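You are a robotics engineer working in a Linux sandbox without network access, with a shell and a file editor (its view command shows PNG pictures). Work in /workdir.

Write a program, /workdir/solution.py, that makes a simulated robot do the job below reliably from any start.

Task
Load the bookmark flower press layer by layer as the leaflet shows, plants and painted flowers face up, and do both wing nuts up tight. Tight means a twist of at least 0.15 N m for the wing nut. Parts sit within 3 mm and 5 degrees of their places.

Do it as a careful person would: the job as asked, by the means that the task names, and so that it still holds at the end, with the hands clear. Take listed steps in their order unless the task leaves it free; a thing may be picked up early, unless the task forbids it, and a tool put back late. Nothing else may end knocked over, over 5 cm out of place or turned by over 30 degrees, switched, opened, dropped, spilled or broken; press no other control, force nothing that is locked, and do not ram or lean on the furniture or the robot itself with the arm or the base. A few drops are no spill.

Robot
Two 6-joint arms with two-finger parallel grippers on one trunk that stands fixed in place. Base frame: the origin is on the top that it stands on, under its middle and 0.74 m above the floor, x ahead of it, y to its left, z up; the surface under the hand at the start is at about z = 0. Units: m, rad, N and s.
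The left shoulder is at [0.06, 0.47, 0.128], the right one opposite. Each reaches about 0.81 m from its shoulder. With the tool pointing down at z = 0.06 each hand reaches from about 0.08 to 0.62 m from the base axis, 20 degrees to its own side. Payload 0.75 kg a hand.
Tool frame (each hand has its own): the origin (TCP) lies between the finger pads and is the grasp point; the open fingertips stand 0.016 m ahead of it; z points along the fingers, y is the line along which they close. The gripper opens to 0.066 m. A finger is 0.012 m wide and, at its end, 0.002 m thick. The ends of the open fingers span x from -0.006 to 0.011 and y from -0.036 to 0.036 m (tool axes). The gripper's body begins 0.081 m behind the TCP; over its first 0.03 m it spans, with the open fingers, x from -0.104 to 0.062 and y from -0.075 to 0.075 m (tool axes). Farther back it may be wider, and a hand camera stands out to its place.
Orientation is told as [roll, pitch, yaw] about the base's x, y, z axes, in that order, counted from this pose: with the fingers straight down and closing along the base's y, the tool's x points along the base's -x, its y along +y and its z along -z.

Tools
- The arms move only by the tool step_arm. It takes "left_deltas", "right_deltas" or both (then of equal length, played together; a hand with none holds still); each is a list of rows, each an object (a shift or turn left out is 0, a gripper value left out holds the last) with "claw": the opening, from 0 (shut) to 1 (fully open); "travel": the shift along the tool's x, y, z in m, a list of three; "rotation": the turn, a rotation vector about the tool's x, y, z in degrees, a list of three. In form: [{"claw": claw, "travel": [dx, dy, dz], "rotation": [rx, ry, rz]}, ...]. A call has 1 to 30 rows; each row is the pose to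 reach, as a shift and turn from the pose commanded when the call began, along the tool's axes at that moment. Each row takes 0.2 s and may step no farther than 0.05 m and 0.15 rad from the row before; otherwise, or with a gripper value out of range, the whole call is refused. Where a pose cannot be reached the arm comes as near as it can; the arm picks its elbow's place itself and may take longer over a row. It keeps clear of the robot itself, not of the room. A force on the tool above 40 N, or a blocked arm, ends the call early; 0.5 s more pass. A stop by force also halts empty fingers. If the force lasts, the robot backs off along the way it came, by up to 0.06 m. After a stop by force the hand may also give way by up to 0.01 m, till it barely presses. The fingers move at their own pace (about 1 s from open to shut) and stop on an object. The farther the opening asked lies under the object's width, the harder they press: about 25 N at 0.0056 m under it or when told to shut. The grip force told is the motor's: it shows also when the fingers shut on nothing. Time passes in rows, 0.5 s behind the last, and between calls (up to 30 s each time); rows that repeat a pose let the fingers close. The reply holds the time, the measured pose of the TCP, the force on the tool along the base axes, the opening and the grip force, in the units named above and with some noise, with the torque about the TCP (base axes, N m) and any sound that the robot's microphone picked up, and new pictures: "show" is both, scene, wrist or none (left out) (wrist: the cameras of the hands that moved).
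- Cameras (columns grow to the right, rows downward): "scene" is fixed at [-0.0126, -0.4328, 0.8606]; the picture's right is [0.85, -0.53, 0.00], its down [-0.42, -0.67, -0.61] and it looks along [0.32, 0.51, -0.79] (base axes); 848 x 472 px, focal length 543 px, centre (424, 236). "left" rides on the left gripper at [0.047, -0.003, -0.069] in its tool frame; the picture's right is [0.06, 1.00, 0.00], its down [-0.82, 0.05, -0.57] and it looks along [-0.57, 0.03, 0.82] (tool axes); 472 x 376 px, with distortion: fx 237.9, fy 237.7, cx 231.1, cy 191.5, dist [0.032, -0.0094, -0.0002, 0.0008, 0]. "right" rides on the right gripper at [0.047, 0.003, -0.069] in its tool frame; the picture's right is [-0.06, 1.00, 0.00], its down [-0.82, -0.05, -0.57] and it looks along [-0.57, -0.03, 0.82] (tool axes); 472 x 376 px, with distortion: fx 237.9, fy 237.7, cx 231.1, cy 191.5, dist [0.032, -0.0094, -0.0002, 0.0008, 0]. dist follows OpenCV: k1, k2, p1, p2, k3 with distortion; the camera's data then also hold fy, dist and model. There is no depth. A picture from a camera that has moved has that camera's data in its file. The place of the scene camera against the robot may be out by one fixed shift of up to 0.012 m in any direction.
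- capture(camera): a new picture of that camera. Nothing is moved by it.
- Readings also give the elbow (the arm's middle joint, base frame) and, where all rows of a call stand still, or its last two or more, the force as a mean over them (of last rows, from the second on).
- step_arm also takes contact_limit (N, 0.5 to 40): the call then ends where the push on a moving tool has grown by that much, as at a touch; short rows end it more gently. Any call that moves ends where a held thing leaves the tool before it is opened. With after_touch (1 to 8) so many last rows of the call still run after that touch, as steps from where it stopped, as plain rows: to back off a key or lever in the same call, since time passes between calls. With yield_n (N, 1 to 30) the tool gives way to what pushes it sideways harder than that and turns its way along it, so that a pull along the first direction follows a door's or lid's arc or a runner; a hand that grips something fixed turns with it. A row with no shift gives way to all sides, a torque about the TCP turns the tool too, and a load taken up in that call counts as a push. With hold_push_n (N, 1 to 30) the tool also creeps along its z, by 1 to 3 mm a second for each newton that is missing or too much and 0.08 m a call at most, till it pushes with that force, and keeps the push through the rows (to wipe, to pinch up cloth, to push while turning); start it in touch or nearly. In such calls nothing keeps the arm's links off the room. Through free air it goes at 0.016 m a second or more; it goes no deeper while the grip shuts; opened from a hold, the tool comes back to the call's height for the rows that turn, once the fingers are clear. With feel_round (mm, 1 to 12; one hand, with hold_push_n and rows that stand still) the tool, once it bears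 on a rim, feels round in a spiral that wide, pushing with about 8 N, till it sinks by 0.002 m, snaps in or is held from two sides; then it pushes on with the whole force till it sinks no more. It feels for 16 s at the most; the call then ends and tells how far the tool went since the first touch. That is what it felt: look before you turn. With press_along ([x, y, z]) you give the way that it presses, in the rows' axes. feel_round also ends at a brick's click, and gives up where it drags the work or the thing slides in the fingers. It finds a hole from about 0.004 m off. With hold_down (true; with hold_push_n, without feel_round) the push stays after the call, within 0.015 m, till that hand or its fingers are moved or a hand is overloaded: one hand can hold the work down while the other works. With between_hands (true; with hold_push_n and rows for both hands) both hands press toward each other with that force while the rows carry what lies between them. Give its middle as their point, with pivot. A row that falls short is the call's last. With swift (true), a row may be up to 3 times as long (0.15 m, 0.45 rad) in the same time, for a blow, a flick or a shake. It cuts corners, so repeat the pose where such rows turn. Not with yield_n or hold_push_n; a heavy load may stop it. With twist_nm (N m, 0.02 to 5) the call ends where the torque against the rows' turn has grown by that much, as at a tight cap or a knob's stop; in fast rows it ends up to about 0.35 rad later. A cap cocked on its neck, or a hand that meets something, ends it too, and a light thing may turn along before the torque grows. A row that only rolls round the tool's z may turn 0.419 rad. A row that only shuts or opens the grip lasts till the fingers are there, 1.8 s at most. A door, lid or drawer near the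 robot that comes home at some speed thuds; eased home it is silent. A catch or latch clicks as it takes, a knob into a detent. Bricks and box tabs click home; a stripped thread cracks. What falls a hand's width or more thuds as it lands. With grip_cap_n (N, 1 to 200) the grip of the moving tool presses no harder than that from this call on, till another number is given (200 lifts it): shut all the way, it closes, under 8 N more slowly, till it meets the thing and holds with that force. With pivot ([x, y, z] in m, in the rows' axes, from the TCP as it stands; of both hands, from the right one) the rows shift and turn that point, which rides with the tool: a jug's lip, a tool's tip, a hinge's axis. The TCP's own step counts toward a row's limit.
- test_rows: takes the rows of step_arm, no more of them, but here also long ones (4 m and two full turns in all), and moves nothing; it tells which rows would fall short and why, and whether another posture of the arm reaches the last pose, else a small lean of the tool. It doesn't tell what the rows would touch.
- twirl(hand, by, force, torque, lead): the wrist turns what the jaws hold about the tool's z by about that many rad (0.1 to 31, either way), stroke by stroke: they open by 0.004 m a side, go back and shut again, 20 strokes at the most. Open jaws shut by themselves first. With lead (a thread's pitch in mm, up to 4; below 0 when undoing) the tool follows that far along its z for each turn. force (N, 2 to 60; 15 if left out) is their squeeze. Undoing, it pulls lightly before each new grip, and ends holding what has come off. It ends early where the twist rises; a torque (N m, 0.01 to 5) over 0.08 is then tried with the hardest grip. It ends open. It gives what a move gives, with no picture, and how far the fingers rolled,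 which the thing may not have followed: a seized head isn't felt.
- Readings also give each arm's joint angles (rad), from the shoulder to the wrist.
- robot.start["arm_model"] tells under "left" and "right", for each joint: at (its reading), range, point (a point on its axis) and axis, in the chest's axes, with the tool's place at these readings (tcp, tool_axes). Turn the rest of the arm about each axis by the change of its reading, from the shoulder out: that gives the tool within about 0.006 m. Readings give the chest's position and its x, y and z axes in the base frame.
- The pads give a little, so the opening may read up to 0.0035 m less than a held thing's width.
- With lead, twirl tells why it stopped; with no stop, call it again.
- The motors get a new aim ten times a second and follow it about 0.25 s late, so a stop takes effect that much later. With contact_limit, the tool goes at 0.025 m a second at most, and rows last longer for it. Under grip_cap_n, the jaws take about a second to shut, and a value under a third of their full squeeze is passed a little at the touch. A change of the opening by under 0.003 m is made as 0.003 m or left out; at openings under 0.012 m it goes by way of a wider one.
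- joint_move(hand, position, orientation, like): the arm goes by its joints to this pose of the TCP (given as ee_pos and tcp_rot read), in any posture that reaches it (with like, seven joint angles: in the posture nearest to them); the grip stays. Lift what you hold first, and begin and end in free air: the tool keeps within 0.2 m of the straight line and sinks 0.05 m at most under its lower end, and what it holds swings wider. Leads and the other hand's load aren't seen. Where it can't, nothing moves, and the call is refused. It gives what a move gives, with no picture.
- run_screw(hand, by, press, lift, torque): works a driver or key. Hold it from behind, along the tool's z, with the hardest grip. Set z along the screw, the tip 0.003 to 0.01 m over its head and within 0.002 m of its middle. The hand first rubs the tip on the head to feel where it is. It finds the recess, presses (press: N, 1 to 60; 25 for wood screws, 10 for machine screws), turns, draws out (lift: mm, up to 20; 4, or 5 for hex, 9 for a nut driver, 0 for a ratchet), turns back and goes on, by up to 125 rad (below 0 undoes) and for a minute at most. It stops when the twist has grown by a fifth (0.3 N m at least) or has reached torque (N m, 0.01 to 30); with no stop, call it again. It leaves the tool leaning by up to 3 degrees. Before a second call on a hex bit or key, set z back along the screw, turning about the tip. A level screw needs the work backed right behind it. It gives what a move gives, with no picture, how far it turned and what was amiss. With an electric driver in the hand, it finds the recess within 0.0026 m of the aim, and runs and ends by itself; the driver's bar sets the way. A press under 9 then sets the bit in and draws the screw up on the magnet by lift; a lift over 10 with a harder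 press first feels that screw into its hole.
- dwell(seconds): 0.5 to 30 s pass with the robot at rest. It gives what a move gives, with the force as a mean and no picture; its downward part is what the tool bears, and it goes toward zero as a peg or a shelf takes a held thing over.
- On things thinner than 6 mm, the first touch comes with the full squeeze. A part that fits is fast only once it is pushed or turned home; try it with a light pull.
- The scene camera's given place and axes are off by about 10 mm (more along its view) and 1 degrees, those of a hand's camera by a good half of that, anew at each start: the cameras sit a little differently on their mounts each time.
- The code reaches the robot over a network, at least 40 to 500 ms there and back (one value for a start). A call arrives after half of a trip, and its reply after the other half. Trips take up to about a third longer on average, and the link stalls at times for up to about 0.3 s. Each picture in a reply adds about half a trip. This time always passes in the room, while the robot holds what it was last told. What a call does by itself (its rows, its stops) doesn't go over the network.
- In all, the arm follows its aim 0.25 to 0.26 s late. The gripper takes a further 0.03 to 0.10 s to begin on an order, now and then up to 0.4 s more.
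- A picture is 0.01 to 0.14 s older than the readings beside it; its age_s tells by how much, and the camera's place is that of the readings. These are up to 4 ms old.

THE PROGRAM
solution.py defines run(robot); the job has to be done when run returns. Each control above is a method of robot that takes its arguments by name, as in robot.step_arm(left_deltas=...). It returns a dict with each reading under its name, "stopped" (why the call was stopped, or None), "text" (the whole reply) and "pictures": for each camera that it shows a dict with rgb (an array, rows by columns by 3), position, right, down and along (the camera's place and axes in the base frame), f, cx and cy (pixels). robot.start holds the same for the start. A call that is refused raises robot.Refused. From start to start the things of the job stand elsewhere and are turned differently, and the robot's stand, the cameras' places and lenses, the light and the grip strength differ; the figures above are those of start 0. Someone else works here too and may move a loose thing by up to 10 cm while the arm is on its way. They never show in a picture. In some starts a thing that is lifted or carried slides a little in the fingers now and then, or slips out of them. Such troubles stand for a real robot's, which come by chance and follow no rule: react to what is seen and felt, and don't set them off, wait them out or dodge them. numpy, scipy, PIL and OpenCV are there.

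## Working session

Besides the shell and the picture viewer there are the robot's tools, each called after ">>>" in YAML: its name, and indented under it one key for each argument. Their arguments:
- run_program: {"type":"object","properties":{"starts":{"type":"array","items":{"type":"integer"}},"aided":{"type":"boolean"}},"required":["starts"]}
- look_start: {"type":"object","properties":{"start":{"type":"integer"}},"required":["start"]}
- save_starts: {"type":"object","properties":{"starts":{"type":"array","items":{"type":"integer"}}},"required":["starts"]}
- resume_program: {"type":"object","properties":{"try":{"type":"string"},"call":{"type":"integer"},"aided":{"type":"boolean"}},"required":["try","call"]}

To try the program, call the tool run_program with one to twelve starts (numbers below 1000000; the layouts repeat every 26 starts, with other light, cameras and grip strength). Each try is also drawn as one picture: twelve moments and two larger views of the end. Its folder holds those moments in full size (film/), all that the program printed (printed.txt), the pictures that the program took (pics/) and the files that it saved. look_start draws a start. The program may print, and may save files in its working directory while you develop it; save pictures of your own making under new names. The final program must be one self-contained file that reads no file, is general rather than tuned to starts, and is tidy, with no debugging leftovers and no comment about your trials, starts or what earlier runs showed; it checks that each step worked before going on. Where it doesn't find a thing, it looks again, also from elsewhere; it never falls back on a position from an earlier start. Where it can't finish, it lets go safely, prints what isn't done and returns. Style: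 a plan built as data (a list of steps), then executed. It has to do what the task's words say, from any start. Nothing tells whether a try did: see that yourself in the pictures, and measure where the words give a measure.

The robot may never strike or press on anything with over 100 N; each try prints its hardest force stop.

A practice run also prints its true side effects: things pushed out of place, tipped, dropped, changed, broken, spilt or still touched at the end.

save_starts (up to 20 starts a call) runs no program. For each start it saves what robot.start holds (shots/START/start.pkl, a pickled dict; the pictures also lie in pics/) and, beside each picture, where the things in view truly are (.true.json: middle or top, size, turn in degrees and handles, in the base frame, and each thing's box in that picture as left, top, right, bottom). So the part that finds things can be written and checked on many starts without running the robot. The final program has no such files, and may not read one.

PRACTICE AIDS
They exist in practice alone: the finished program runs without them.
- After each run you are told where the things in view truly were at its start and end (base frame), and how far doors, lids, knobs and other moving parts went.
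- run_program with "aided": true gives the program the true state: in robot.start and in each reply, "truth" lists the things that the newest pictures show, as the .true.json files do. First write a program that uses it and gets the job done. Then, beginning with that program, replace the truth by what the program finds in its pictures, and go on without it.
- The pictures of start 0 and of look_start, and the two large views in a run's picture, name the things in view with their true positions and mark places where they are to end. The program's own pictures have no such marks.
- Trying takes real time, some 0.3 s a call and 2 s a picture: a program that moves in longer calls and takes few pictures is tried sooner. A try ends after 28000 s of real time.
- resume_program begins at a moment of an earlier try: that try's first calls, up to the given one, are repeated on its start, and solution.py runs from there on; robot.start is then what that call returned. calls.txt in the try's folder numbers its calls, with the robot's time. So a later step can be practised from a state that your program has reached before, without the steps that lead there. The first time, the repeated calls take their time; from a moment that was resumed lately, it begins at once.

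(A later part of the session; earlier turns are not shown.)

View /workdir/tmp/a.png

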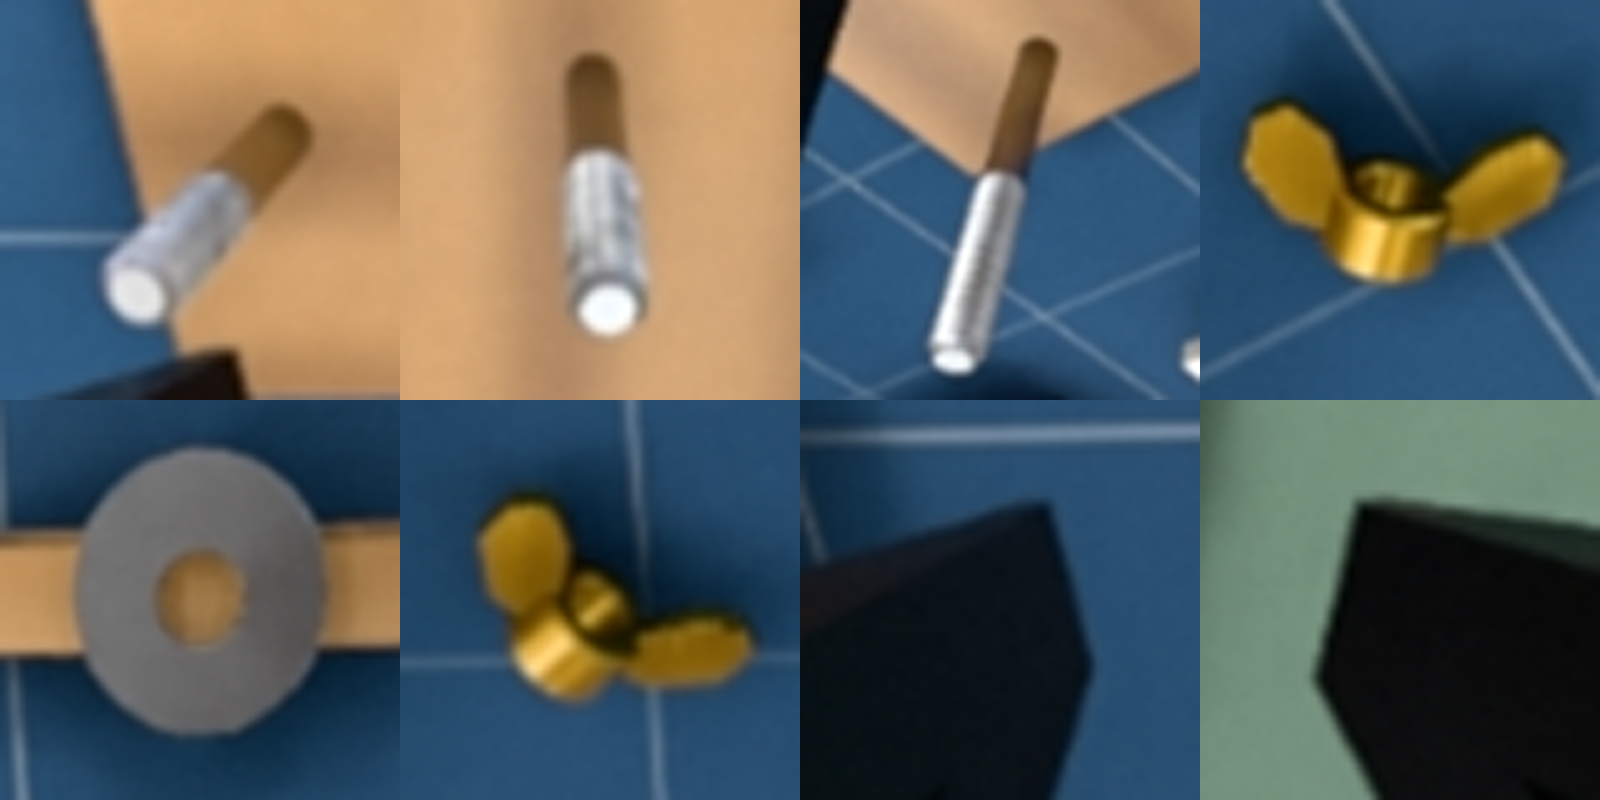

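```bash
mkdir -p /workdir/src; cd /workdir/src; cat > a_geom.py <<'E'
import cv2
import numpy as np
from scipy import ndimage
from scipy.spatial.transform import Rotation


# ---------------------------------------------------------------- geometry

TOOL_DOWN = np.diag([-1.0, 1.0, -1.0])


def unit(v):
    v = np.asarray(v, float)
    return v / np.maximum(np.linalg.norm(v, axis=-1, keepdims=True), 1e-12)


def turn(vector):
    return Rotation.from_rotvec(vector).as_matrix()


def turn_of(matrix):
    return Rotation.from_matrix(matrix[:3, :3]).as_rotvec()


def frame(rotation=None, origin=(0.0, 0.0, 0.0)):
    pose = np.eye(4)
    if rotation is not None:
        pose[:3, :3] = rotation
    pose[:3, 3] = origin
    return pose


def flat_frame(x, y, z, yaw):
    return frame(turn([0.0, 0.0, yaw]), (x, y, z))


def shifted(pose, shift):
    return frame(pose[:3, :3], pose[:3, 3] + shift)


def inverse(pose):
    return frame(pose[:3, :3].T, -pose[:3, :3].T @ pose[:3, 3])


def apply(pose, points):
    return np.asarray(points, float) @ pose[:3, :3].T + pose[:3, 3]


def nudged(pose, change):
    """The pose shifted by change[:3] and turned about its own origin by change[3:], in the outer axes."""
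    return frame(turn(change[3:]) @ pose[:3, :3], pose[:3, 3] + change[:3])


def difference(pose, other):
    """The change that nudges other into pose."""
    return np.r_[pose[:3, 3] - other[:3, 3], turn_of(pose[:3, :3] @ other[:3, :3].T)]


def yaw_of(pose):
    return float(np.arctan2(pose[1, 0], pose[0, 0]))


def wrap(angle, period=2 * np.pi):
    return (angle + period / 2) % period - period / 2


def angle_between(a, b):
    return float(np.arccos(np.clip(unit(a) @ unit(b), -1.0, 1.0)))


def robust_fit(residuals, state, update, steps, scales, prior=None):
    """Gauss-Newton with a Cauchy loss; gives the state and its covariance.

    residuals(state) are the errors, update(state, change) moves the state, steps are small
    changes for the derivatives, scales are the loss widths of the successive rounds and
    prior(state) gives further errors, which are not made robust.
    """
    size = len(steps)
    normal = np.eye(size)
    for scale in scales:
        nearby = [update(state, change) for change in np.diag(steps)]
        error = residuals(state)
        slope = np.stack([residuals(s) - error for s in nearby], 1) / steps
        weight = 1.0 / (1.0 + (error / scale) ** 2)
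        normal = slope.T @ (slope * weight[:, None]) + 1e-9 * np.eye(size)
        pull = slope.T @ (weight * error)
        if prior is not None:
            error = prior(state)
            slope = np.stack([prior(s) - error for s in nearby], 1) / steps
            normal += slope.T @ slope
            pull += slope.T @ error
        state = update(state, -np.linalg.solve(normal, pull))
    return state, np.linalg.inv(normal)


POSE_STEPS = np.array([1e-5, 1e-5, 1e-5, 1e-4, 1e-4, 1e-4])


class Chain:
    """Kinematics of one arm, in the base frame."""

    JOINTS = [0, 1, 3, 4, 5, 6]

    def __init__(self, model, chest):
        self.home = np.array(model['at'])[self.JOINTS]
        self.limits = np.array(model['range'])[self.JOINTS]
        self.points = apply(chest, np.array(model['point'])[self.JOINTS])
        self.axes = unit(np.array(model['axis'])[self.JOINTS]) @ chest[:3, :3].T
        axes = Rotation.from_matrix(np.array(model['tool_axes']).T).as_matrix()
        self.tool = chest @ frame(axes, model['tcp'])

    def forward(self, joints, with_slope=False):
        moved, lines = np.eye(4), []
        for point, axis, rotation in zip(self.points, self.axes, turn(self.axes * (joints - self.home)[:, None])):
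            lines.append((apply(moved, point), moved[:3, :3] @ axis))
            moved = moved @ frame(rotation, point - rotation @ point)
        pose = moved @ self.tool
        if not with_slope:
            return pose
        points, axes = np.array(lines).transpose(1, 0, 2)
        return pose, np.hstack([np.cross(axes, pose[:3, 3] - points), axes]).T

    def solve(self, target, joints):
        """The joints for a tool pose, searched from the given ones; None where there are none."""
        joints = np.array(joints, float)
        for _ in range(60):
            pose, slope = self.forward(joints, True)
            error = difference(target, pose)
            if np.abs(error).max() < 2e-6:
                return joints
            change = slope.T @ np.linalg.solve(slope @ slope.T + 1e-6 * np.eye(6), error)
            joints += change * min(1.0, 0.35 / np.abs(change).max())
            joints[:5] = np.clip(joints[:5], self.limits[:5, 0], self.limits[:5, 1])
        return None
E
cat > b_view.py <<'E'


# ---------------------------------------------------------------- pictures

class View:
    """One picture with its lens; pose is the camera's frame (right, down, along) on the mat."""

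    def __init__(self, picture):
        self.rgb = np.asarray(picture['rgb'])[..., :3].astype(np.float32)
        self.height, self.width = self.rgb.shape[:2]
        self.focal = np.array([picture['f'], picture.get('fy', picture['f'])], float)
        self.centre = np.array([picture['cx'], picture['cy']], float) - PIXEL_SHIFT
        self.dist = np.array(picture.get('dist', np.zeros(5)), float)
        axes = np.array([picture['right'], picture['down'], picture['along']], float).T
        self.told = frame(Rotation.from_matrix(axes).as_matrix(), picture['position'])
        self.pose = self.told

    def _distort(self, xy):
        k1, k2, p1, p2, k3 = self.dist
        x, y = xy[..., 0], xy[..., 1]
        r2 = np.minimum(x * x + y * y, 2.5)
        gain = 1 + r2 * (k1 + r2 * (k2 + r2 * k3))
        return np.stack([x * gain + 2 * p1 * x * y + p2 * (r2 + 2 * x * x),
                         y * gain + p1 * (r2 + 2 * y * y) + 2 * p2 * x * y], -1)

    def pixels(self, points):
        """Where points given in the camera's frame show."""
        points = np.asarray(points, float)
        return self._distort(points[..., :2] / np.maximum(points[..., 2:], 1e-3)) * self.focal + self.centre

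    def project(self, points):
        return self.pixels(apply(inverse(self.pose), points))

    def rays(self, pixels):
        """Directions in the camera's frame, with a depth of one."""
        seen = (np.asarray(pixels, float) - self.centre) / self.focal
        xy = seen.copy()
        for _ in range(5):
            xy += seen - self._distort(xy)
        return np.concatenate([xy, np.ones_like(xy[..., :1])], -1)

    def on_level(self, pixels, z):
        rays = self.rays(pixels) @ self.pose[:3, :3].T
        return self.pose[:3, 3] + rays * (z - self.pose[2, 3]) / np.minimum(rays[..., 2:], -1e-3)

    def inside(self, pixels, margin=2):
        return ((pixels >= margin) & (pixels <= [self.width - 1 - margin, self.height - 1 - margin])).all(-1)


PIXEL_SHIFT = 0.0


def sample(image, pixels):
    """Bilinear reading of an image at pixel places of any shape."""
    where = [pixels[..., 1], pixels[..., 0]]
    if image.ndim == 2:
        return ndimage.map_coordinates(image, where, output=np.float32, order=1, mode='nearest')
    return np.stack([sample(image[..., k], pixels) for k in range(image.shape[2])], -1)


def blueness(rgb):
    return (rgb[..., 2] - rgb[..., 0]) / (rgb[..., 2] + rgb[..., 0] + 20.0)


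def line_points(view):
    """Points on the mat's thin pale lines, with the direction across the line at each."""
    image = view.rgb[..., 0] + 0.5 * view.rgb[..., 1]
    dx, dy, dxx, dxy, dyy = (ndimage.gaussian_filter(image, 1.2, order=order)
                             for order in ((0, 1), (1, 0), (0, 2), (1, 1), (2, 0)))
    bend = (dxx + dyy) / 2 - np.hypot((dxx - dyy) / 2, dxy)
    rows, cols = np.nonzero(bend < -1.3)
    at = rows, cols
    angle = 0.5 * np.arctan2(2 * dxy[at], dxx[at] - dyy[at]) + np.pi / 2
    across = np.stack([np.cos(angle), np.sin(angle)], 1)
    offset = -(dx[at] * across[:, 0] + dy[at] * across[:, 1]) / bend[at]
    points = np.stack([cols, rows], 1) + offset[:, None] * across
    keep = (np.abs(offset) < 0.55) & view.inside(points, 4) & (dxx[at] + dyy[at] - bend[at] > 0.4 * bend[at])
    points, across = points[keep], across[keep]
    soft = cv2.GaussianBlur(view.rgb, (0, 0), 0.8)
    one, two = sample(soft, points + 4 * across), sample(soft, points - 4 * across)
    keep = (np.minimum(blueness(one), blueness(two)) > 0.17) & (np.minimum(one[:, 2], two[:, 2]) > 35)
    keep &= np.abs(one[:, 2] - two[:, 2]) < 0.12 * (one[:, 2] + two[:, 2])
    return points[keep], across[keep]
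E
cat > ../dev.py <<'E'
import glob,pickle,json,os
for f in sorted(glob.glob('/workdir/src/[a-w]_*.py')): exec(compile(open(f).read(),f,'exec'))
np.set_printoptions(precision=4,suppress=True,linewidth=170)
def load(path):
    p=json.load(open(path[:-4]+'.json')); p['rgb']=cv2.imread(path)[...,::-1]; return View(p)
def bgr(v,k=1):
    im=np.ascontiguousarray(v.rgb[...,::-1]).astype(np.uint8)
    return cv2.resize(im,None,fx=k,fy=k,interpolation=cv2.INTER_CUBIC) if k!=1 else im
def dots(im,pts,col=(0,0,255),k=1,r=0):
    for p in np.reshape(pts,(-1,2)):
        if np.abs(p).max()<5000: cv2.circle(im,tuple(np.round((p+.5)*k-.5).astype(int)),r,col,-1)
    return im
def montage(ims,n,path='/workdir/tmp/a.png'):
    ims=list(ims)
    while len(ims)%n: ims.append(ims[0]*0)
    cv2.imwrite(path,np.vstack([np.hstack(ims[i:i+n]) for i in range(0,len(ims),n)]))
E
cd ..; cat > t1.py <<'E'
from dev import *
fs=sorted(glob.glob('runs/004_start0/pics/0*_right.png'))[1:]
ims=[]
for f in fs[:6]:
    v=load(f); p,a=line_points(v); print(f,len(p))
    ims.append(dots(bgr(v),p))
montage(ims,3)
E
python3 t1.py
```

```text
runs/004_start0/pics/002_right.png 2174
runs/004_start0/pics/003_right.png 1353
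runs/004_start0/pics/005_right.png 1984
runs/004_start0/pics/006_right.png 2728
runs/004_start0/pics/007_right.png 1878
runs/004_start0/pics/009_right.png 1535
```

View /workdir/tmp/a.png

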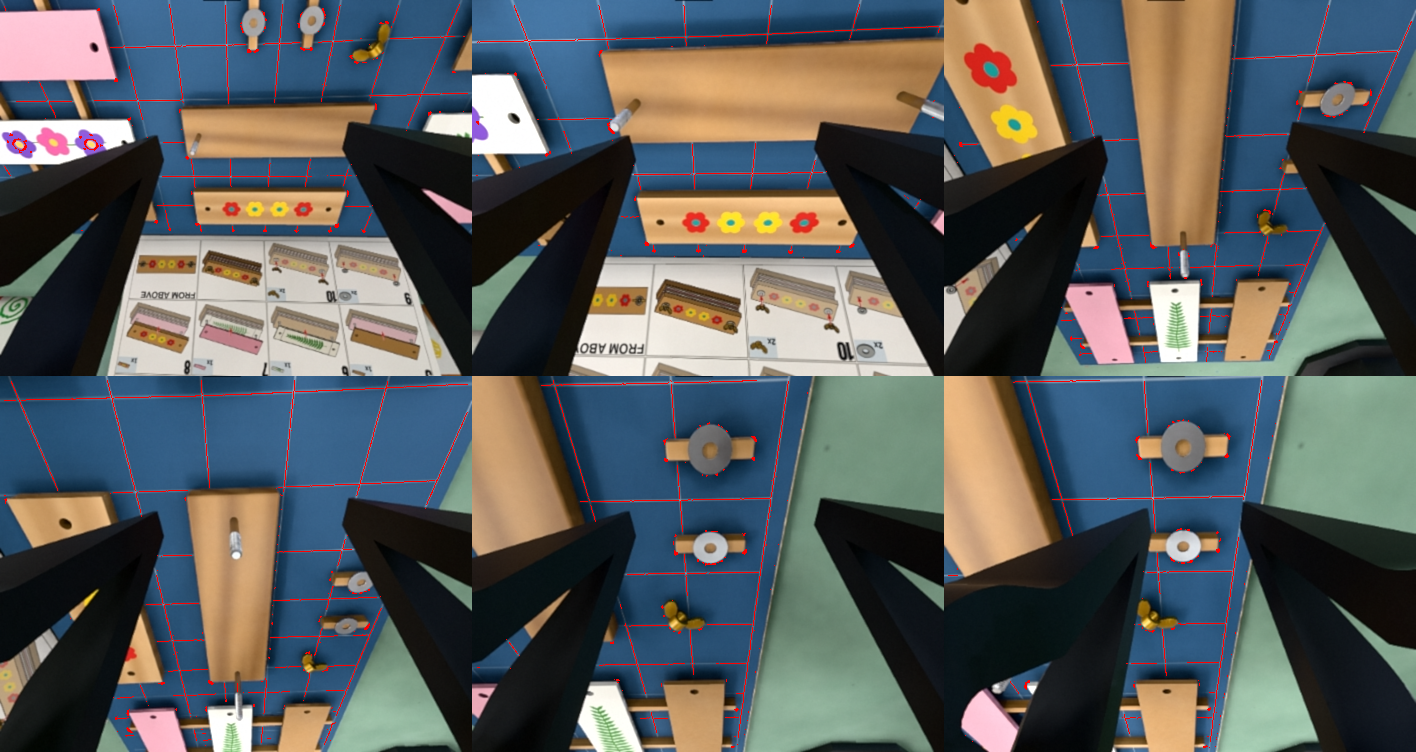

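```bash
cd /workdir; cat > src/c_grid.py <<'E'


# ---------------------------------------------------------------- the mat's grid as a ruler

MAT_TOP = 0.008
MAT_HALF = np.array([0.16, 0.39])
GRID = 0.05
GRID_PHASE = np.array([0.0, 0.0])


class Grid:
    """The grid lines seen in one picture; they give the camera's pose over the mat."""

    def __init__(self, view):
        self.view = view
        self.focal = float(view.focal[0])
        points, across = line_points(view)
        self.rays = view.rays(points)
        self.planes = unit(np.cross(self.rays, view.rays(points + across[:, ::-1] * [1, -1])))

    def spots(self, pose, chosen=slice(None)):
        rays = self.rays[chosen] @ pose[:3, :3].T
        return pose[:2, 3] + rays[:, :2] * (MAT_TOP - pose[2, 3]) / np.minimum(rays[:, 2:], -1e-3)

    def families(self, pose):
        """For each point the axis across its line, and how far the line is from running square to it."""
        skew = (self.planes @ pose[:3, :3].T)[:, [1, 0]]
        axis = np.abs(skew).argmin(1)
        return axis, skew[np.arange(len(axis)), axis]

    def errors(self, pose, chosen, axis, level):
        """Distances in pixels from the points to their lines."""
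        planes = np.zeros((len(axis), 3))
        planes[np.arange(len(axis)), axis] = pose[2, 3] - MAT_TOP
        planes[:, 2] = level - pose[axis, 3]
        planes = planes @ pose[:3, :3]
        return self.focal * (planes * self.rays[chosen]).sum(1) / np.linalg.norm(planes[:, :2], axis=1)

    def match(self, pose, reach):
        axis, skew = self.families(pose)
        spots = self.spots(pose)
        value = spots[np.arange(len(axis)), axis]
        level = value - wrap(value - GRID_PHASE[axis], GRID)
        error = self.errors(pose, slice(None), axis, level)
        near = np.linalg.norm(spots - pose[:2, 3], axis=1) < 3.2 * pose[2, 3]
        chosen = near & (np.abs(skew) < 0.1) & (np.abs(error) < reach) & (np.abs(value - level) < 0.012)
        return chosen, axis[chosen], level[chosen]

    def rough(self, guess):
        """Turns the guess till the lines run square, then slides it till they fall on the grid."""
        def lean(pose, change):
            return nudged(pose, np.r_[0, 0, 0, change])

        pose, _ = robust_fit(lambda p: self.families(p)[1] / 0.05, guess, lean, POSE_STEPS[3:],
                             [2, 2, 1, 1, 0.5, 0.5, 0.3], lambda p: difference(p, guess)[3:] / 0.05)
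        axis, skew = self.families(pose)
        height = pose[2, 3] - MAT_TOP
        reach = (self.spots(pose) - pose[:2, 3]) / height
        good = (np.abs(skew) < 0.04) & (np.linalg.norm(reach, axis=1) < 2.0)
        heights = height + np.linspace(-0.025, 0.025, 101)
        waves = np.array([np.exp(2j * np.pi / GRID * np.outer(heights, reach[good & (axis == k), k])).sum(1)
                          for k in (0, 1)])
        best = (np.abs(waves).sum(0) * (1 - 30 * (heights - height) ** 2)).argmax()
        place = GRID_PHASE - np.angle(waves[:, best]) * GRID / (2 * np.pi)
        place = guess[:2, 3] + wrap(place - guess[:2, 3], GRID)
        return frame(pose[:3, :3], (*place, MAT_TOP + heights[best]))

    def refine(self, pose, guess, spread):
        """The pose that fits best, its covariance and the number of points that bear it out."""
        cover = np.diag(spread ** 2)
        for reach in (8.0, 4.0, 2.0, 1.0):
            chosen, axis, level = self.match(pose, reach)
            pose, cover = robust_fit(lambda p: self.errors(p, chosen, axis, level) / 2.0, pose, nudged, POSE_STEPS,
                                     [reach / 6] * 2, lambda p: difference(p, guess) / spread)
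        return pose, cover, int(self.match(pose, 0.7)[0].sum())

    def locate(self, guess, spread):
        if len(self.rays) < 60:
            return guess, np.diag(spread ** 2), 0
        fits = [self.refine(first, guess, spread) for first in (guess, self.rough(guess))]
        return max(fits, key=lambda fit: fit[2] * np.exp(-0.003 * np.sum((difference(fit[0], guess) / spread) ** 2)))
E
cat >> dev.py <<'E'
def rectify(v,z,x0,x1,y0,y1,res):
    X,Y=np.meshgrid(np.arange(x1,x0,-res),np.arange(y1,y0,-res),indexing='ij')
    px=v.project(np.stack([X,Y,X*0+z],-1)).astype(np.float32)
    return cv2.remap(bgr(v),px[...,0],px[...,1],cv2.INTER_CUBIC)
SPREAD=np.array([.02,.02,.02,.08,.08,.08])
E
cat > t1.py <<'E'
from dev import *
import time
fs=sorted(glob.glob('runs/004_start0/pics/0*_right.png'))+sorted(glob.glob('runs/004_start0/pics/0*_left.png'))
M=flat_frame(.375,.035,0,0)
ims=[]
for f in fs:
    v=load(f); t=time.time(); g=Grid(v); guess=inverse(M)@v.told
    p,c,n=g.locate(guess,SPREAD)
    ch,ax,lv=g.match(p,1.0); e=g.errors(p,ch,ax,lv)
    d=difference(p,guess)
    print(f[-13:],len(g.rays),n,'rms %.2f'%e.std(),d[:3]*1e3,np.degrees(d[3:]),np.sqrt(np.diag(c))[:3]*1e3,'%.2f'%(time.time()-t))
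    v.pose=p
    if f[-13:] in('000_right.png','/000_left.png','006_right.png'): ims.append(rectify(v,.008,-.2,.2,-.42,.42,.0007))
montage(ims,1)
E
python3 t1.py
```

```text
000_right.png 2114 1405 rms 0.27 [  6.8587 -12.7673  -1.3124] [-1.8007 -0.9632  1.7711] [0.8956 0.608  0.3253] 0.09
002_right.png 2174 1489 rms 0.29 [  5.8071 -13.2964  -2.3164] [-1.8814 -1.0329  1.662 ] [0.8228 0.6143 0.3294] 0.05
003_right.png 1353 1064 rms 0.25 [  6.2702 -12.4534  -1.415 ] [-1.6906 -1.1406  1.8402] [0.5689 0.6217 0.2823] 0.04
005_right.png 1984 1532 rms 0.27 [10.8694  4.3553 -0.726 ] [-0.7895  0.2223  1.7673] [0.3983 0.1948 0.1993] 0.05
006_right.png 2728 2228 rms 0.34 [10.4559  4.6164 -1.0152] [-0.728   0.1776  2.0048] [0.2406 0.1421 0.112 ] 0.07
007_right.png 1878 1415 rms 0.28 [10.3777  4.072  -0.8866] [-0.7784 -0.2026  2.0065] [0.3456 0.1674 0.159 ] 0.05
009_right.png 1535 1165 rms 0.27 [10.2329  3.9803 -0.7369] [-0.6905 -0.1594  2.0016] [0.4436 0.2133 0.1806] 0.05
010_right.png 902 704 rms 0.14 [10.1585  3.8217 -0.8542] [-0.6704 -0.2087  1.9974] [0.5542 0.2783 0.216 ] 0.04
011_right.png 1920 1468 rms 0.19 [11.3915 -3.0456 -1.132 ] [-1.1622 -0.6815  1.7866] [0.2092 0.1893 0.1615] 0.05
013_right.png 1633 1202 rms 0.28 [ 0.0263  6.1634 -1.9347] [-0.7031  0.7903  1.6139] [0.4575 0.2663 0.2053] 0.05
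014_right.png 2140 1352 rms 0.27 [ 9.8703  6.5858 -1.1598] [-0.5318  1.0285  2.1814] [0.3144 0.2241 0.3856] 0.05
016_right.png 1865 1276 rms 0.26 [10.153   6.2689 -0.8303] [-0.4779  1.0026  2.2614] [0.1887 0.1613 0.2433] 0.04
/000_left.png 1815 1011 rms 0.36 [-7.246   9.1205 15.5765] [-0.6192  1.1289 -1.5344] [1.882  1.4085 1.0015] 0.04
/001_left.png 2199 1101 rms 0.28 [-0.6233 10.5038 13.6892] [-1.3357  1.1533 -1.1251] [1.3947 0.6559 0.6094] 0.06
/088_left.png 2044 1347 rms 0.31 [ 1.8444 10.9578 13.0895] [-1.087   1.444  -0.6393] [0.4378 0.2492 0.2694] 0.07
/089_left.png 1574 1154 rms 0.33 [ 1.965  10.9306 12.2586] [-0.9849  1.3984 -0.348 ] [0.2654 0.184  0.1835] 0.04
```

View /workdir/tmp/a.png

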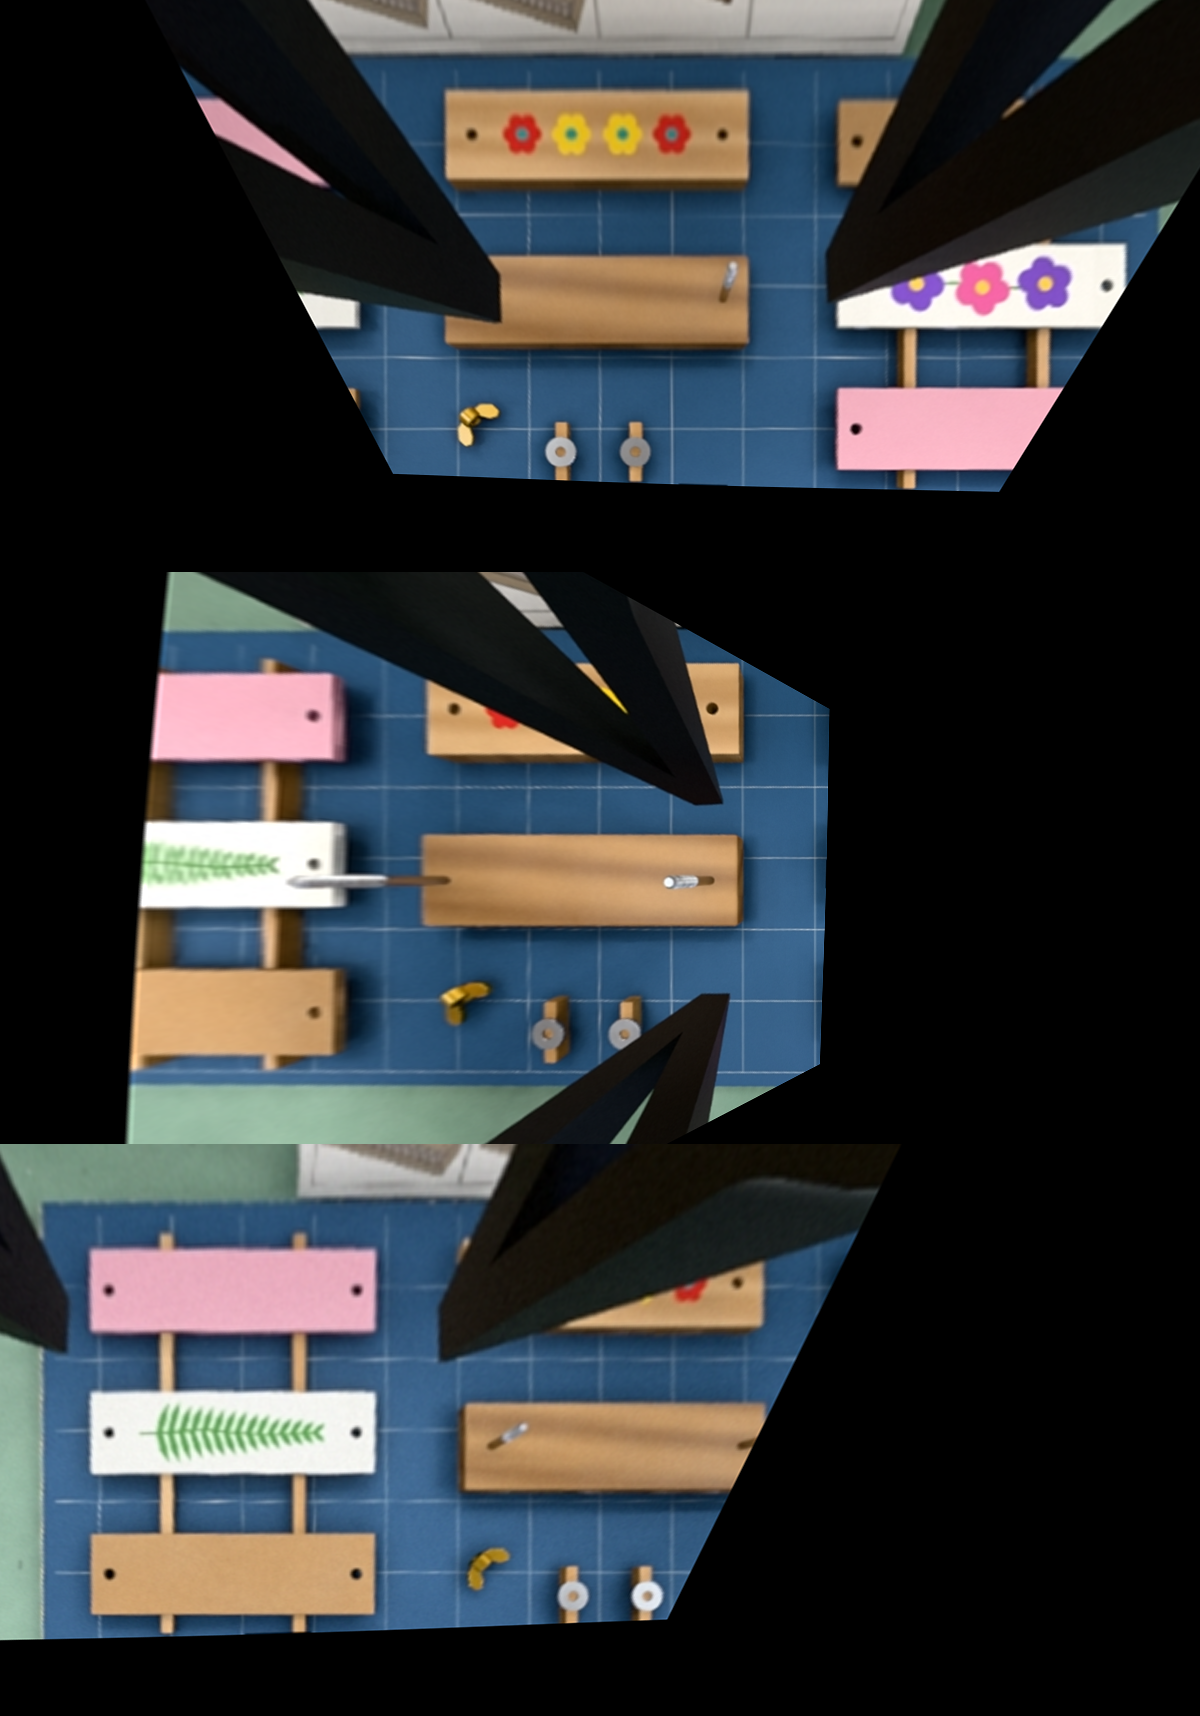

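```bash
cd /workdir; cat > build.sh <<'E'
#!/bin/bash
cat /workdir/src/[a-w]_*.py ${1:-/workdir/src/z_main.py} > /workdir/solution.py
E
chmod +x build.sh; mkdir -p exp; cat > exp/e2.py <<'E'

import pickle
def ori(yaw,pitch=0,roll=0):
    return Rotation.from_euler('xyz',[roll,pitch,yaw],degrees=True).as_matrix()@TOOL_DOWN
def run(robot):
    st=robot.start
    chest=frame(np.array(st['chest axes']).T,st['chest position'])
    log=[]
    for h,sg in (('right',1),('left',-1)):
        ch=Chain(st['arm_model'][h],chest)
        S={}
        def note(tag,r,qc):
            log.append((h,tag,qc.copy(),{k:v for k,v in r.items() if k not in('truth',)}))
        def jm(T):
            e=Rotation.from_matrix(T[:3,:3]@TOOL_DOWN).as_euler('xyz')
            r=robot.joint_move(hand=h,position=list(T[:3,3]),orientation=list(e))
            q=np.array(r[h+'_joint angles'])[Chain.JOINTS]
            S['q']=ch.solve(T,q); note('jm',r,S['q']); print(r['text'])
        def play(qs,tag,show='wrist',claw=None):
            T0=ch.forward(S['q']); rows=[]
            for q in qs:
                d=inverse(T0)@ch.forward(q)
                rows.append({'travel':list(d[:3,3]),'rotation':list(np.degrees(turn_of(d)))})
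                if claw is not None: rows[-1]['claw']=claw
            r=robot.step_arm(**{h+'_deltas':rows},show=show); S['q']=np.array(qs[-1]); note(tag,r,S['q'])
        def to(q,tag,**k):
            n=int(np.ceil(max(1,np.abs(q-S['q']).max()/.07)))
            qs=[S['q']+(q-S['q'])*i/n for i in range(1,n+1)]
            while len(qs)>30: play(qs[:30],'x',show='none'); qs=qs[30:]
            play(qs,tag,**k)
        jm(frame(ori(90*sg),(.34,-.13*sg+.0,.13)))
        q0=S['q'].copy()
        play([q0],'still')
        for k in [1,2,3,4,5,6,5,4,3,2,1,0,-1,-2,-3,-4,-5,-6,-5,-4,-3,-2,-1,0]:
            play([q0+k*.005],'sweep',show='wrist' if k%2==0 else 'none')
        for rep in range(3):
            q1=q0+np.random.RandomState(rep).uniform(-.02,.02,6)
            play([q1+.022*(1-i/14)*(-1)**i for i in range(14) for _ in range(2)]+[q1],'dither')
        for a in (-1.2,-.6,.6,1.2,0):
            to(q0+np.array([0,0,0,0,0,a]),'roll')
        for c in (.75,.5,.3,1):
            play([q0]*3,'claw',claw=c)
        for T in [frame(ori(90*sg),(.27,-.25*sg,.08)),frame(ori(90*sg),(.46,-.25*sg,.08)),frame(turn([sg*.3,0,0])@ori(90*sg),(.36,-.02*sg,.1)),frame(turn([0,-.7,0])@ori(180),(.28,-.12*sg,.1)),frame(ori(0),(.25,-.3*sg,.2))]:
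            q=ch.solve(T,S['q'])
            if q is None or abs(q[5])>3: print('no',T,q); continue
            to(q,'pose')
    pickle.dump((st,log),open('log.pkl','wb'))
E
./build.sh exp/e2.py
```

```text
(no output)
```

>>> run_program:
  starts: [1,3,4]

```text
start 1: the program ran to its end; ended at 151 s after 84 calls; force stops 0; side effects: none; picture: runs/005_start1/film.png
truly, at the start (base frame, m): corrugated card middle [0.275, 0.24, 0.019], turned -90.0 degrees; pansy sheet middle [0.37, -0.27, 0.019], turned -90.0 degrees; pink blotter middle [0.465, 0.24, 0.019], turned -90.0 degrees; corrugated card middle [0.465, -0.27, 0.019], turned -90.0 degrees; fern sheet middle [0.37, 0.24, 0.019], turned -90.0 degrees; pink blotter middle [0.275, -0.27, 0.019], turned -90.0 degrees; painted top board middle [0.47, -0.015, 0.014], turned -90.0 degrees; washer middle [0.26, 0.01, 0.018], turned -90.0 degrees; washer middle [0.26, -0.04, 0.018], turned -90.0 degrees; wing nut middle [0.207, 0.109, 0.009], turned -148.0 degrees; wing nut middle [0.215, -0.049, 0.015], turned -152.0 degrees; press base middle [0.36, -0.015, 0.038], turned -90.0 degrees; blue project board middle [0.375, -0.015, 0.009], turned -90.0 degrees; coloured pencil middle [0.631, 0.461, 0.09], turned -160.0 degrees; coloured pencil middle [0.663, 0.447, 0.084], turned -70.0 degrees; leaflet middle [0.635, -0.015, 0.133], turned -90.0 degrees
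truly, at the end (base frame, m): corrugated card middle [0.275, 0.24, 0.019], turned -90.0 degrees; pansy sheet middle [0.37, -0.27, 0.019], turned -90.0 degrees; pink blotter middle [0.465, 0.24, 0.019], turned -90.0 degrees; corrugated card middle [0.465, -0.27, 0.019], turned -90.0 degrees; fern sheet middle [0.37, 0.24, 0.019], turned -90.0 degrees; pink blotter middle [0.275, -0.27, 0.019], turned -90.0 degrees; painted top board middle [0.47, -0.015, 0.014], turned -90.0 degrees; washer middle [0.26, 0.01, 0.018], turned -90.0 degrees; washer middle [0.26, -0.04, 0.018], turned -90.0 degrees; wing nut middle [0.207, 0.109, 0.009], turned -148.0 degrees; wing nut middle [0.215, -0.049, 0.015], turned -152.0 degrees; press base middle [0.36, -0.015, 0.038], turned -90.0 degrees; blue project board middle [0.375, -0.015, 0.009], turned -90.0 degrees; leaflet middle [0.635, -0.015, 0.133], turned -90.0 degrees; pink t-shirt middle [0.311, -0.557, 0.032], its own corners (two of the hem, then the upper outer ends) [[0.209, -0.584, 0.002], [0.298, -0.599, 0.001], [0.384, -0.629, 0.003], [0.273, -0.464, 0.001]], the middle of its top edge [0.407, -0.523, 0.009], 23% lying open
time: 2.0
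left_ee_pos: [0.4011, 0.3483, 0.2211]
left_tcp_rot: [0.007, 0.014, -0.002]
left_contact_force: [1.2, -0.5, 0.7]
left_torque: [-0.06, 0.15, 0.0]
left_finger_gap: 0.066
left_grip_force: 0.1
left_joint angles: [0.344, 0.019, 0.0, 1.571, -0.002, 1.567, 0.34]
left_elbow: [0.1221, 0.448, 0.4271]
right_ee_pos: [0.339, -0.1304, 0.1169]
right_tcp_rot: [0.021, 0.024, 1.571]
right_contact_force: [10.3, 13.8, 0.4]
right_torque: [-0.26, 0.08, 0.02]
right_finger_gap: 0.066
right_grip_force: 0.0
right_joint angles: [0.883, 0.339, 0.0, 1.484, 0.0, 1.351, -0.689]
right_elbow: [0.159, -0.35, 0.3911]
chest position: [0.0002, -0.0, 0.128]
chest axes: [[1.0, 0.0, 0.0], [0.0, 1.0, 0.0], [0.0, 0.0, 1.0]]
no [[-1.    0.    0.    0.25]
 [ 0.    1.    0.   -0.3 ]
 [ 0.    0.   -1.    0.2 ]
 [ 0.    0.    0.    1.  ]] [ 7.30095495e-01 -3.38393952e-01  2.01313124e+00  5.59012935e-04
  1.46762591e+00 -5.55402654e+00]
time: 77.0
left_ee_pos: [0.3371, 0.1338, 0.1242]
left_tcp_rot: [-0.014, 0.016, -1.569]
left_contact_force: [-6.8, 7.8, -1.1]
left_torque: [0.32, 0.13, 0.01]
left_finger_gap: 0.066
left_grip_force: 0.1
left_joint angles: [0.881, 0.311, 0.0, 1.501, 0.0, 1.351, -0.688]
left_elbow: [0.1539, 0.356, 0.3952]
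right_ee_pos: [0.2799, -0.1208, 0.0909]
right_tcp_rot: [0.026, 0.689, -3.133]
right_contact_force: [2.6, 10.8, -3.3]
right_torque: [-0.04, 0.07, -0.13]
right_finger_gap: 0.0655
right_grip_force: 0.1
right_joint angles: [1.314, 0.192, 0.0, 1.965, -0.834, 0.995, -1.349]
right_elbow: [0.0893, -0.3581, 0.4111]
chest position: [0.0002, -0.0, 0.128]
chest axes: [[1.0, 0.0, 0.0], [0.0, 1.0, 0.0], [0.0, 0.0, 1.0]]
no [[-1.    0.    0.    0.25]
 [ 0.    1.    0.    0.3 ]
 [ 0.    0.   -1.    0.2 ]
 [ 0.    0.    0.    1.  ]] [ 7.30202350e-01 -3.39015423e-01  2.01318011e+00  6.00676707e-04
  1.46786116e+00 -5.55388359e+00]

start 3: the program ran to its end; ended at 192 s after 84 calls; force stops 0; side effects: none; picture: runs/005_start3/film.png
truly, at the start (base frame, m): corrugated card middle [0.275, 0.24, 0.019], turned -90.0 degrees; pansy sheet middle [0.37, -0.27, 0.019], turned -90.0 degrees; pink blotter middle [0.465, 0.24, 0.019], turned -90.0 degrees; corrugated card middle [0.465, -0.27, 0.019], turned -90.0 degrees; fern sheet middle [0.37, 0.24, 0.019], turned -90.0 degrees; pink blotter middle [0.275, -0.27, 0.019], turned -90.0 degrees; painted top board middle [0.47, -0.015, 0.014], turned -90.0 degrees; washer middle [0.26, 0.01, 0.018], turned -90.0 degrees; washer middle [0.26, -0.04, 0.018], turned -90.0 degrees; wing nut middle [0.222, 0.057, 0.013], turned 99.0 degrees; wing nut middle [0.222, -0.113, 0.015], turned -17.0 degrees; press base middle [0.36, -0.015, 0.038], turned -90.0 degrees; blue project board middle [0.375, -0.015, 0.009], turned -90.0 degrees; leaflet middle [0.635, -0.015, 0.133], turned -90.0 degrees
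truly, at the end (base frame, m): corrugated card middle [0.275, 0.24, 0.019], turned -90.0 degrees; pansy sheet middle [0.37, -0.27, 0.019], turned -90.0 degrees; pink blotter middle [0.465, 0.24, 0.019], turned -90.0 degrees; corrugated card middle [0.465, -0.27, 0.019], turned -90.0 degrees; fern sheet middle [0.37, 0.24, 0.019], turned -90.0 degrees; pink blotter middle [0.275, -0.27, 0.019], turned -90.0 degrees; painted top board middle [0.47, -0.015, 0.014], turned -90.0 degrees; washer middle [0.26, 0.01, 0.018], turned -90.0 degrees; washer middle [0.26, -0.04, 0.018], turned -90.0 degrees; wing nut middle [0.222, 0.057, 0.013], turned 99.0 degrees; wing nut middle [0.222, -0.113, 0.015], turned -17.0 degrees; press base middle [0.36, -0.015, 0.038], turned -90.0 degrees; blue project board middle [0.375, -0.015, 0.009], turned -90.0 degrees; leaflet middle [0.635, -0.015, 0.133], turned -90.0 degrees; pink t-shirt middle [0.311, -0.557, 0.032], its own corners (two of the hem, then the upper outer ends) [[0.209, -0.584, 0.002], [0.298, -0.599, 0.001], [0.384, -0.629, 0.003], [0.273, -0.464, 0.001]], the middle of its top edge [0.407, -0.523, 0.009], 23% lying open
time: 2.2
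left_ee_pos: [0.2775, 0.2189, 0.2938]
left_tcp_rot: [0.011, 0.01, -0.004]
left_contact_force: [-3.2, 4.2, -4.2]
left_torque: [-0.14, -0.18, 0.02]
left_finger_gap: 0.066
left_grip_force: 0.1
left_joint angles: [0.857, -0.058, 0.0, 1.419, 0.002, 1.798, 0.852]
left_elbow: [0.0881, 0.4382, 0.431]
right_ee_pos: [0.3388, -0.1299, 0.1165]
right_tcp_rot: [0.019, 0.021, 1.567]
right_contact_force: [9.9, 13.2, 0.3]
right_torque: [-0.11, 0.21, -0.07]
right_finger_gap: 0.066
right_grip_force: 0.1
right_joint angles: [0.883, 0.337, 0.0, 1.489, 0.0, 1.346, -0.684]
right_elbow: [0.1579, -0.35, 0.3919]
chest position: [-0.0001, 0.0, 0.1279]
chest axes: [[1.0, 0.0, 0.0], [0.0, 1.0, 0.0], [0.0, 0.0, 1.0]]
no [[-1.    0.    0.    0.25]
 [ 0.    1.    0.   -0.3 ]
 [ 0.    0.   -1.    0.2 ]
 [ 0.    0.    0.    1.  ]] [ 7.29569593e-01 -3.37677089e-01  2.01192957e+00  6.13077511e-04
  1.46791139e+00 -5.55444614e+00]
time: 98.5
left_ee_pos: [0.3396, 0.1309, 0.129]
left_tcp_rot: [0.0, 0.002, -1.564]
left_contact_force: [1.4, -0.9, 4.4]
left_torque: [0.29, 0.12, 0.0]
left_finger_gap: 0.066
left_grip_force: 0.1
left_joint angles: [0.881, 0.309, 0.0, 1.487, -0.002, 1.349, -0.682]
left_elbow: [0.1539, 0.3561, 0.3961]
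right_ee_pos: [0.2798, -0.1215, 0.09]
right_tcp_rot: [0.026, 0.686, -3.133]
right_contact_force: [2.4, 11.0, -1.7]
right_torque: [-0.14, 0.06, -0.2]
right_finger_gap: 0.066
right_grip_force: 0.1
right_joint angles: [1.312, 0.19, 0.0, 1.969, -0.831, 0.991, -1.353]
right_elbow: [0.089, -0.3589, 0.411]
chest position: [-0.0001, 0.0, 0.1279]
chest axes: [[1.0, 0.0, 0.0], [0.0, 1.0, 0.0], [0.0, 0.0, 1.0]]
no [[-1.    0.    0.    0.25]
 [ 0.    1.    0.    0.3 ]
 [ 0.    0.   -1.    0.2 ]
 [ 0.    0.    0.    1.  ]] [ 7.29165760e-01 -3.37971550e-01  2.01226111e+00  5.69355164e-04
  1.46788636e+00 -5.55488237e+00]

start 4: the program ran to its end; ended at 160 s after 84 calls; force stops 0; side effects: none; picture: runs/005_start4/film.png
truly, at the start (base frame, m): corrugated card middle [0.275, 0.24, 0.019], turned -90.0 degrees; pansy sheet middle [0.37, -0.27, 0.019], turned -90.0 degrees; pink blotter middle [0.465, 0.24, 0.019], turned -90.0 degrees; corrugated card middle [0.465, -0.27, 0.019], turned -90.0 degrees; fern sheet middle [0.37, 0.24, 0.019], turned -90.0 degrees; pink blotter middle [0.275, -0.27, 0.019], turned -90.0 degrees; painted top board middle [0.47, -0.015, 0.014], turned -90.0 degrees; washer middle [0.26, 0.01, 0.018], turned -90.0 degrees; washer middle [0.26, -0.04, 0.018], turned -90.0 degrees; wing nut middle [0.2, 0.102, 0.007], turned -43.0 degrees; wing nut middle [0.212, -0.144, 0.007], turned 116.0 degrees; press base middle [0.36, -0.015, 0.038], turned -90.0 degrees; blue project board middle [0.375, -0.015, 0.009], turned -90.0 degrees; coloured pencil middle [0.631, 0.461, 0.09], turned -160.0 degrees; leaflet middle [0.637, -0.012, 0.133], turned -90.0 degrees; coloured pencil middle [0.663, 0.447, 0.084], turned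 -70.0 degrees
truly, at the end (base frame, m): corrugated card middle [0.275, 0.24, 0.019], turned -90.0 degrees; pansy sheet middle [0.37, -0.27, 0.019], turned -90.0 degrees; pink blotter middle [0.465, 0.24, 0.019], turned -90.0 degrees; corrugated card middle [0.465, -0.27, 0.019], turned -90.0 degrees; fern sheet middle [0.37, 0.24, 0.019], turned -90.0 degrees; pink blotter middle [0.275, -0.27, 0.019], turned -90.0 degrees; painted top board middle [0.47, -0.015, 0.014], turned -90.0 degrees; washer middle [0.26, -0.04, 0.018], turned -90.0 degrees; wing nut middle [0.2, 0.102, 0.007], turned -43.0 degrees; wing nut middle [0.212, -0.144, 0.007], turned 116.0 degrees; press base middle [0.36, -0.015, 0.038], turned -90.0 degrees; blue project board middle [0.375, -0.015, 0.009], turned -90.0 degrees; leaflet middle [0.637, -0.012, 0.133], turned -90.0 degrees; pink t-shirt middle [0.311, -0.557, 0.032], its own corners (two of the hem, then the upper outer ends) [[0.21, -0.584, 0.002], [0.298, -0.598, 0.001], [0.384, -0.629, 0.003], [0.273, -0.463, 0.001]], the middle of its top edge [0.407, -0.523, 0.009], 23% lying open
time: 2.0
left_ee_pos: [0.3937, 0.3229, 0.2438]
left_tcp_rot: [0.007, 0.013, -0.002]
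left_contact_force: [4.3, -2.3, 3.7]
left_torque: [0.1, 0.13, 0.03]
left_finger_gap: 0.0661
left_grip_force: 0.0
left_joint angles: [0.415, 0.03, 0.0, 1.484, 0.0, 1.644, 0.414]
left_elbow: [0.122, 0.442, 0.426]
right_ee_pos: [0.3386, -0.1296, 0.116]
right_tcp_rot: [0.019, 0.023, 1.569]
right_contact_force: [10.4, 12.7, 0.1]
right_torque: [-0.11, 0.26, -0.02]
right_finger_gap: 0.0661
right_grip_force: 0.1
right_joint angles: [0.885, 0.339, 0.0, 1.487, 0.0, 1.347, -0.684]
right_elbow: [0.1589, -0.35, 0.3909]
chest position: [-0.0, 0.0, 0.1279]
chest axes: [[1.0, 0.0, 0.0], [0.0, 1.0, 0.0], [0.0, 0.0, 1.0]]
no [[-1.    0.    0.    0.25]
 [ 0.    1.    0.   -0.3 ]
 [ 0.    0.   -1.    0.2 ]
 [ 0.    0.    0.    1.  ]] [ 7.29691765e-01 -3.38801411e-01  2.01293964e+00  4.28067689e-04
  1.46813488e+00 -5.55382085e+00]
time: 81.8
left_ee_pos: [0.3391, 0.1314, 0.1278]
left_tcp_rot: [-0.002, 0.005, -1.567]
left_contact_force: [0.6, -0.8, 4.2]
left_torque: [0.25, 0.13, -0.02]
left_finger_gap: 0.0661
left_grip_force: 0.0
left_joint angles: [0.883, 0.309, 0.0, 1.492, -0.002, 1.347, -0.684]
left_elbow: [0.154, 0.3559, 0.396]
right_ee_pos: [0.2794, -0.1219, 0.0905]
right_tcp_rot: [0.028, 0.689, -3.13]
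right_contact_force: [3.6, 11.6, -3.5]
right_torque: [0.1, 0.11, -0.03]
right_finger_gap: 0.0661
right_grip_force: 0.1
right_joint angles: [1.314, 0.19, 0.0, 1.972, -0.836, 0.993, -1.349]
right_elbow: [0.089, -0.359, 0.411]
chest position: [-0.0, 0.0, 0.1279]
chest axes: [[1.0, 0.0, 0.0], [0.0, 1.0, 0.0], [0.0, 0.0, 1.0]]
no [[-1.    0.    0.    0.25]
 [ 0.    1.    0.    0.3 ]
 [ 0.    0.   -1.    0.2 ]
 [ 0.    0.    0.    1.  ]] [ 7.29986307e-01 -3.37634321e-01  2.01174940e+00  5.31490240e-04
  1.46821888e+00 -5.55454401e+00]
```

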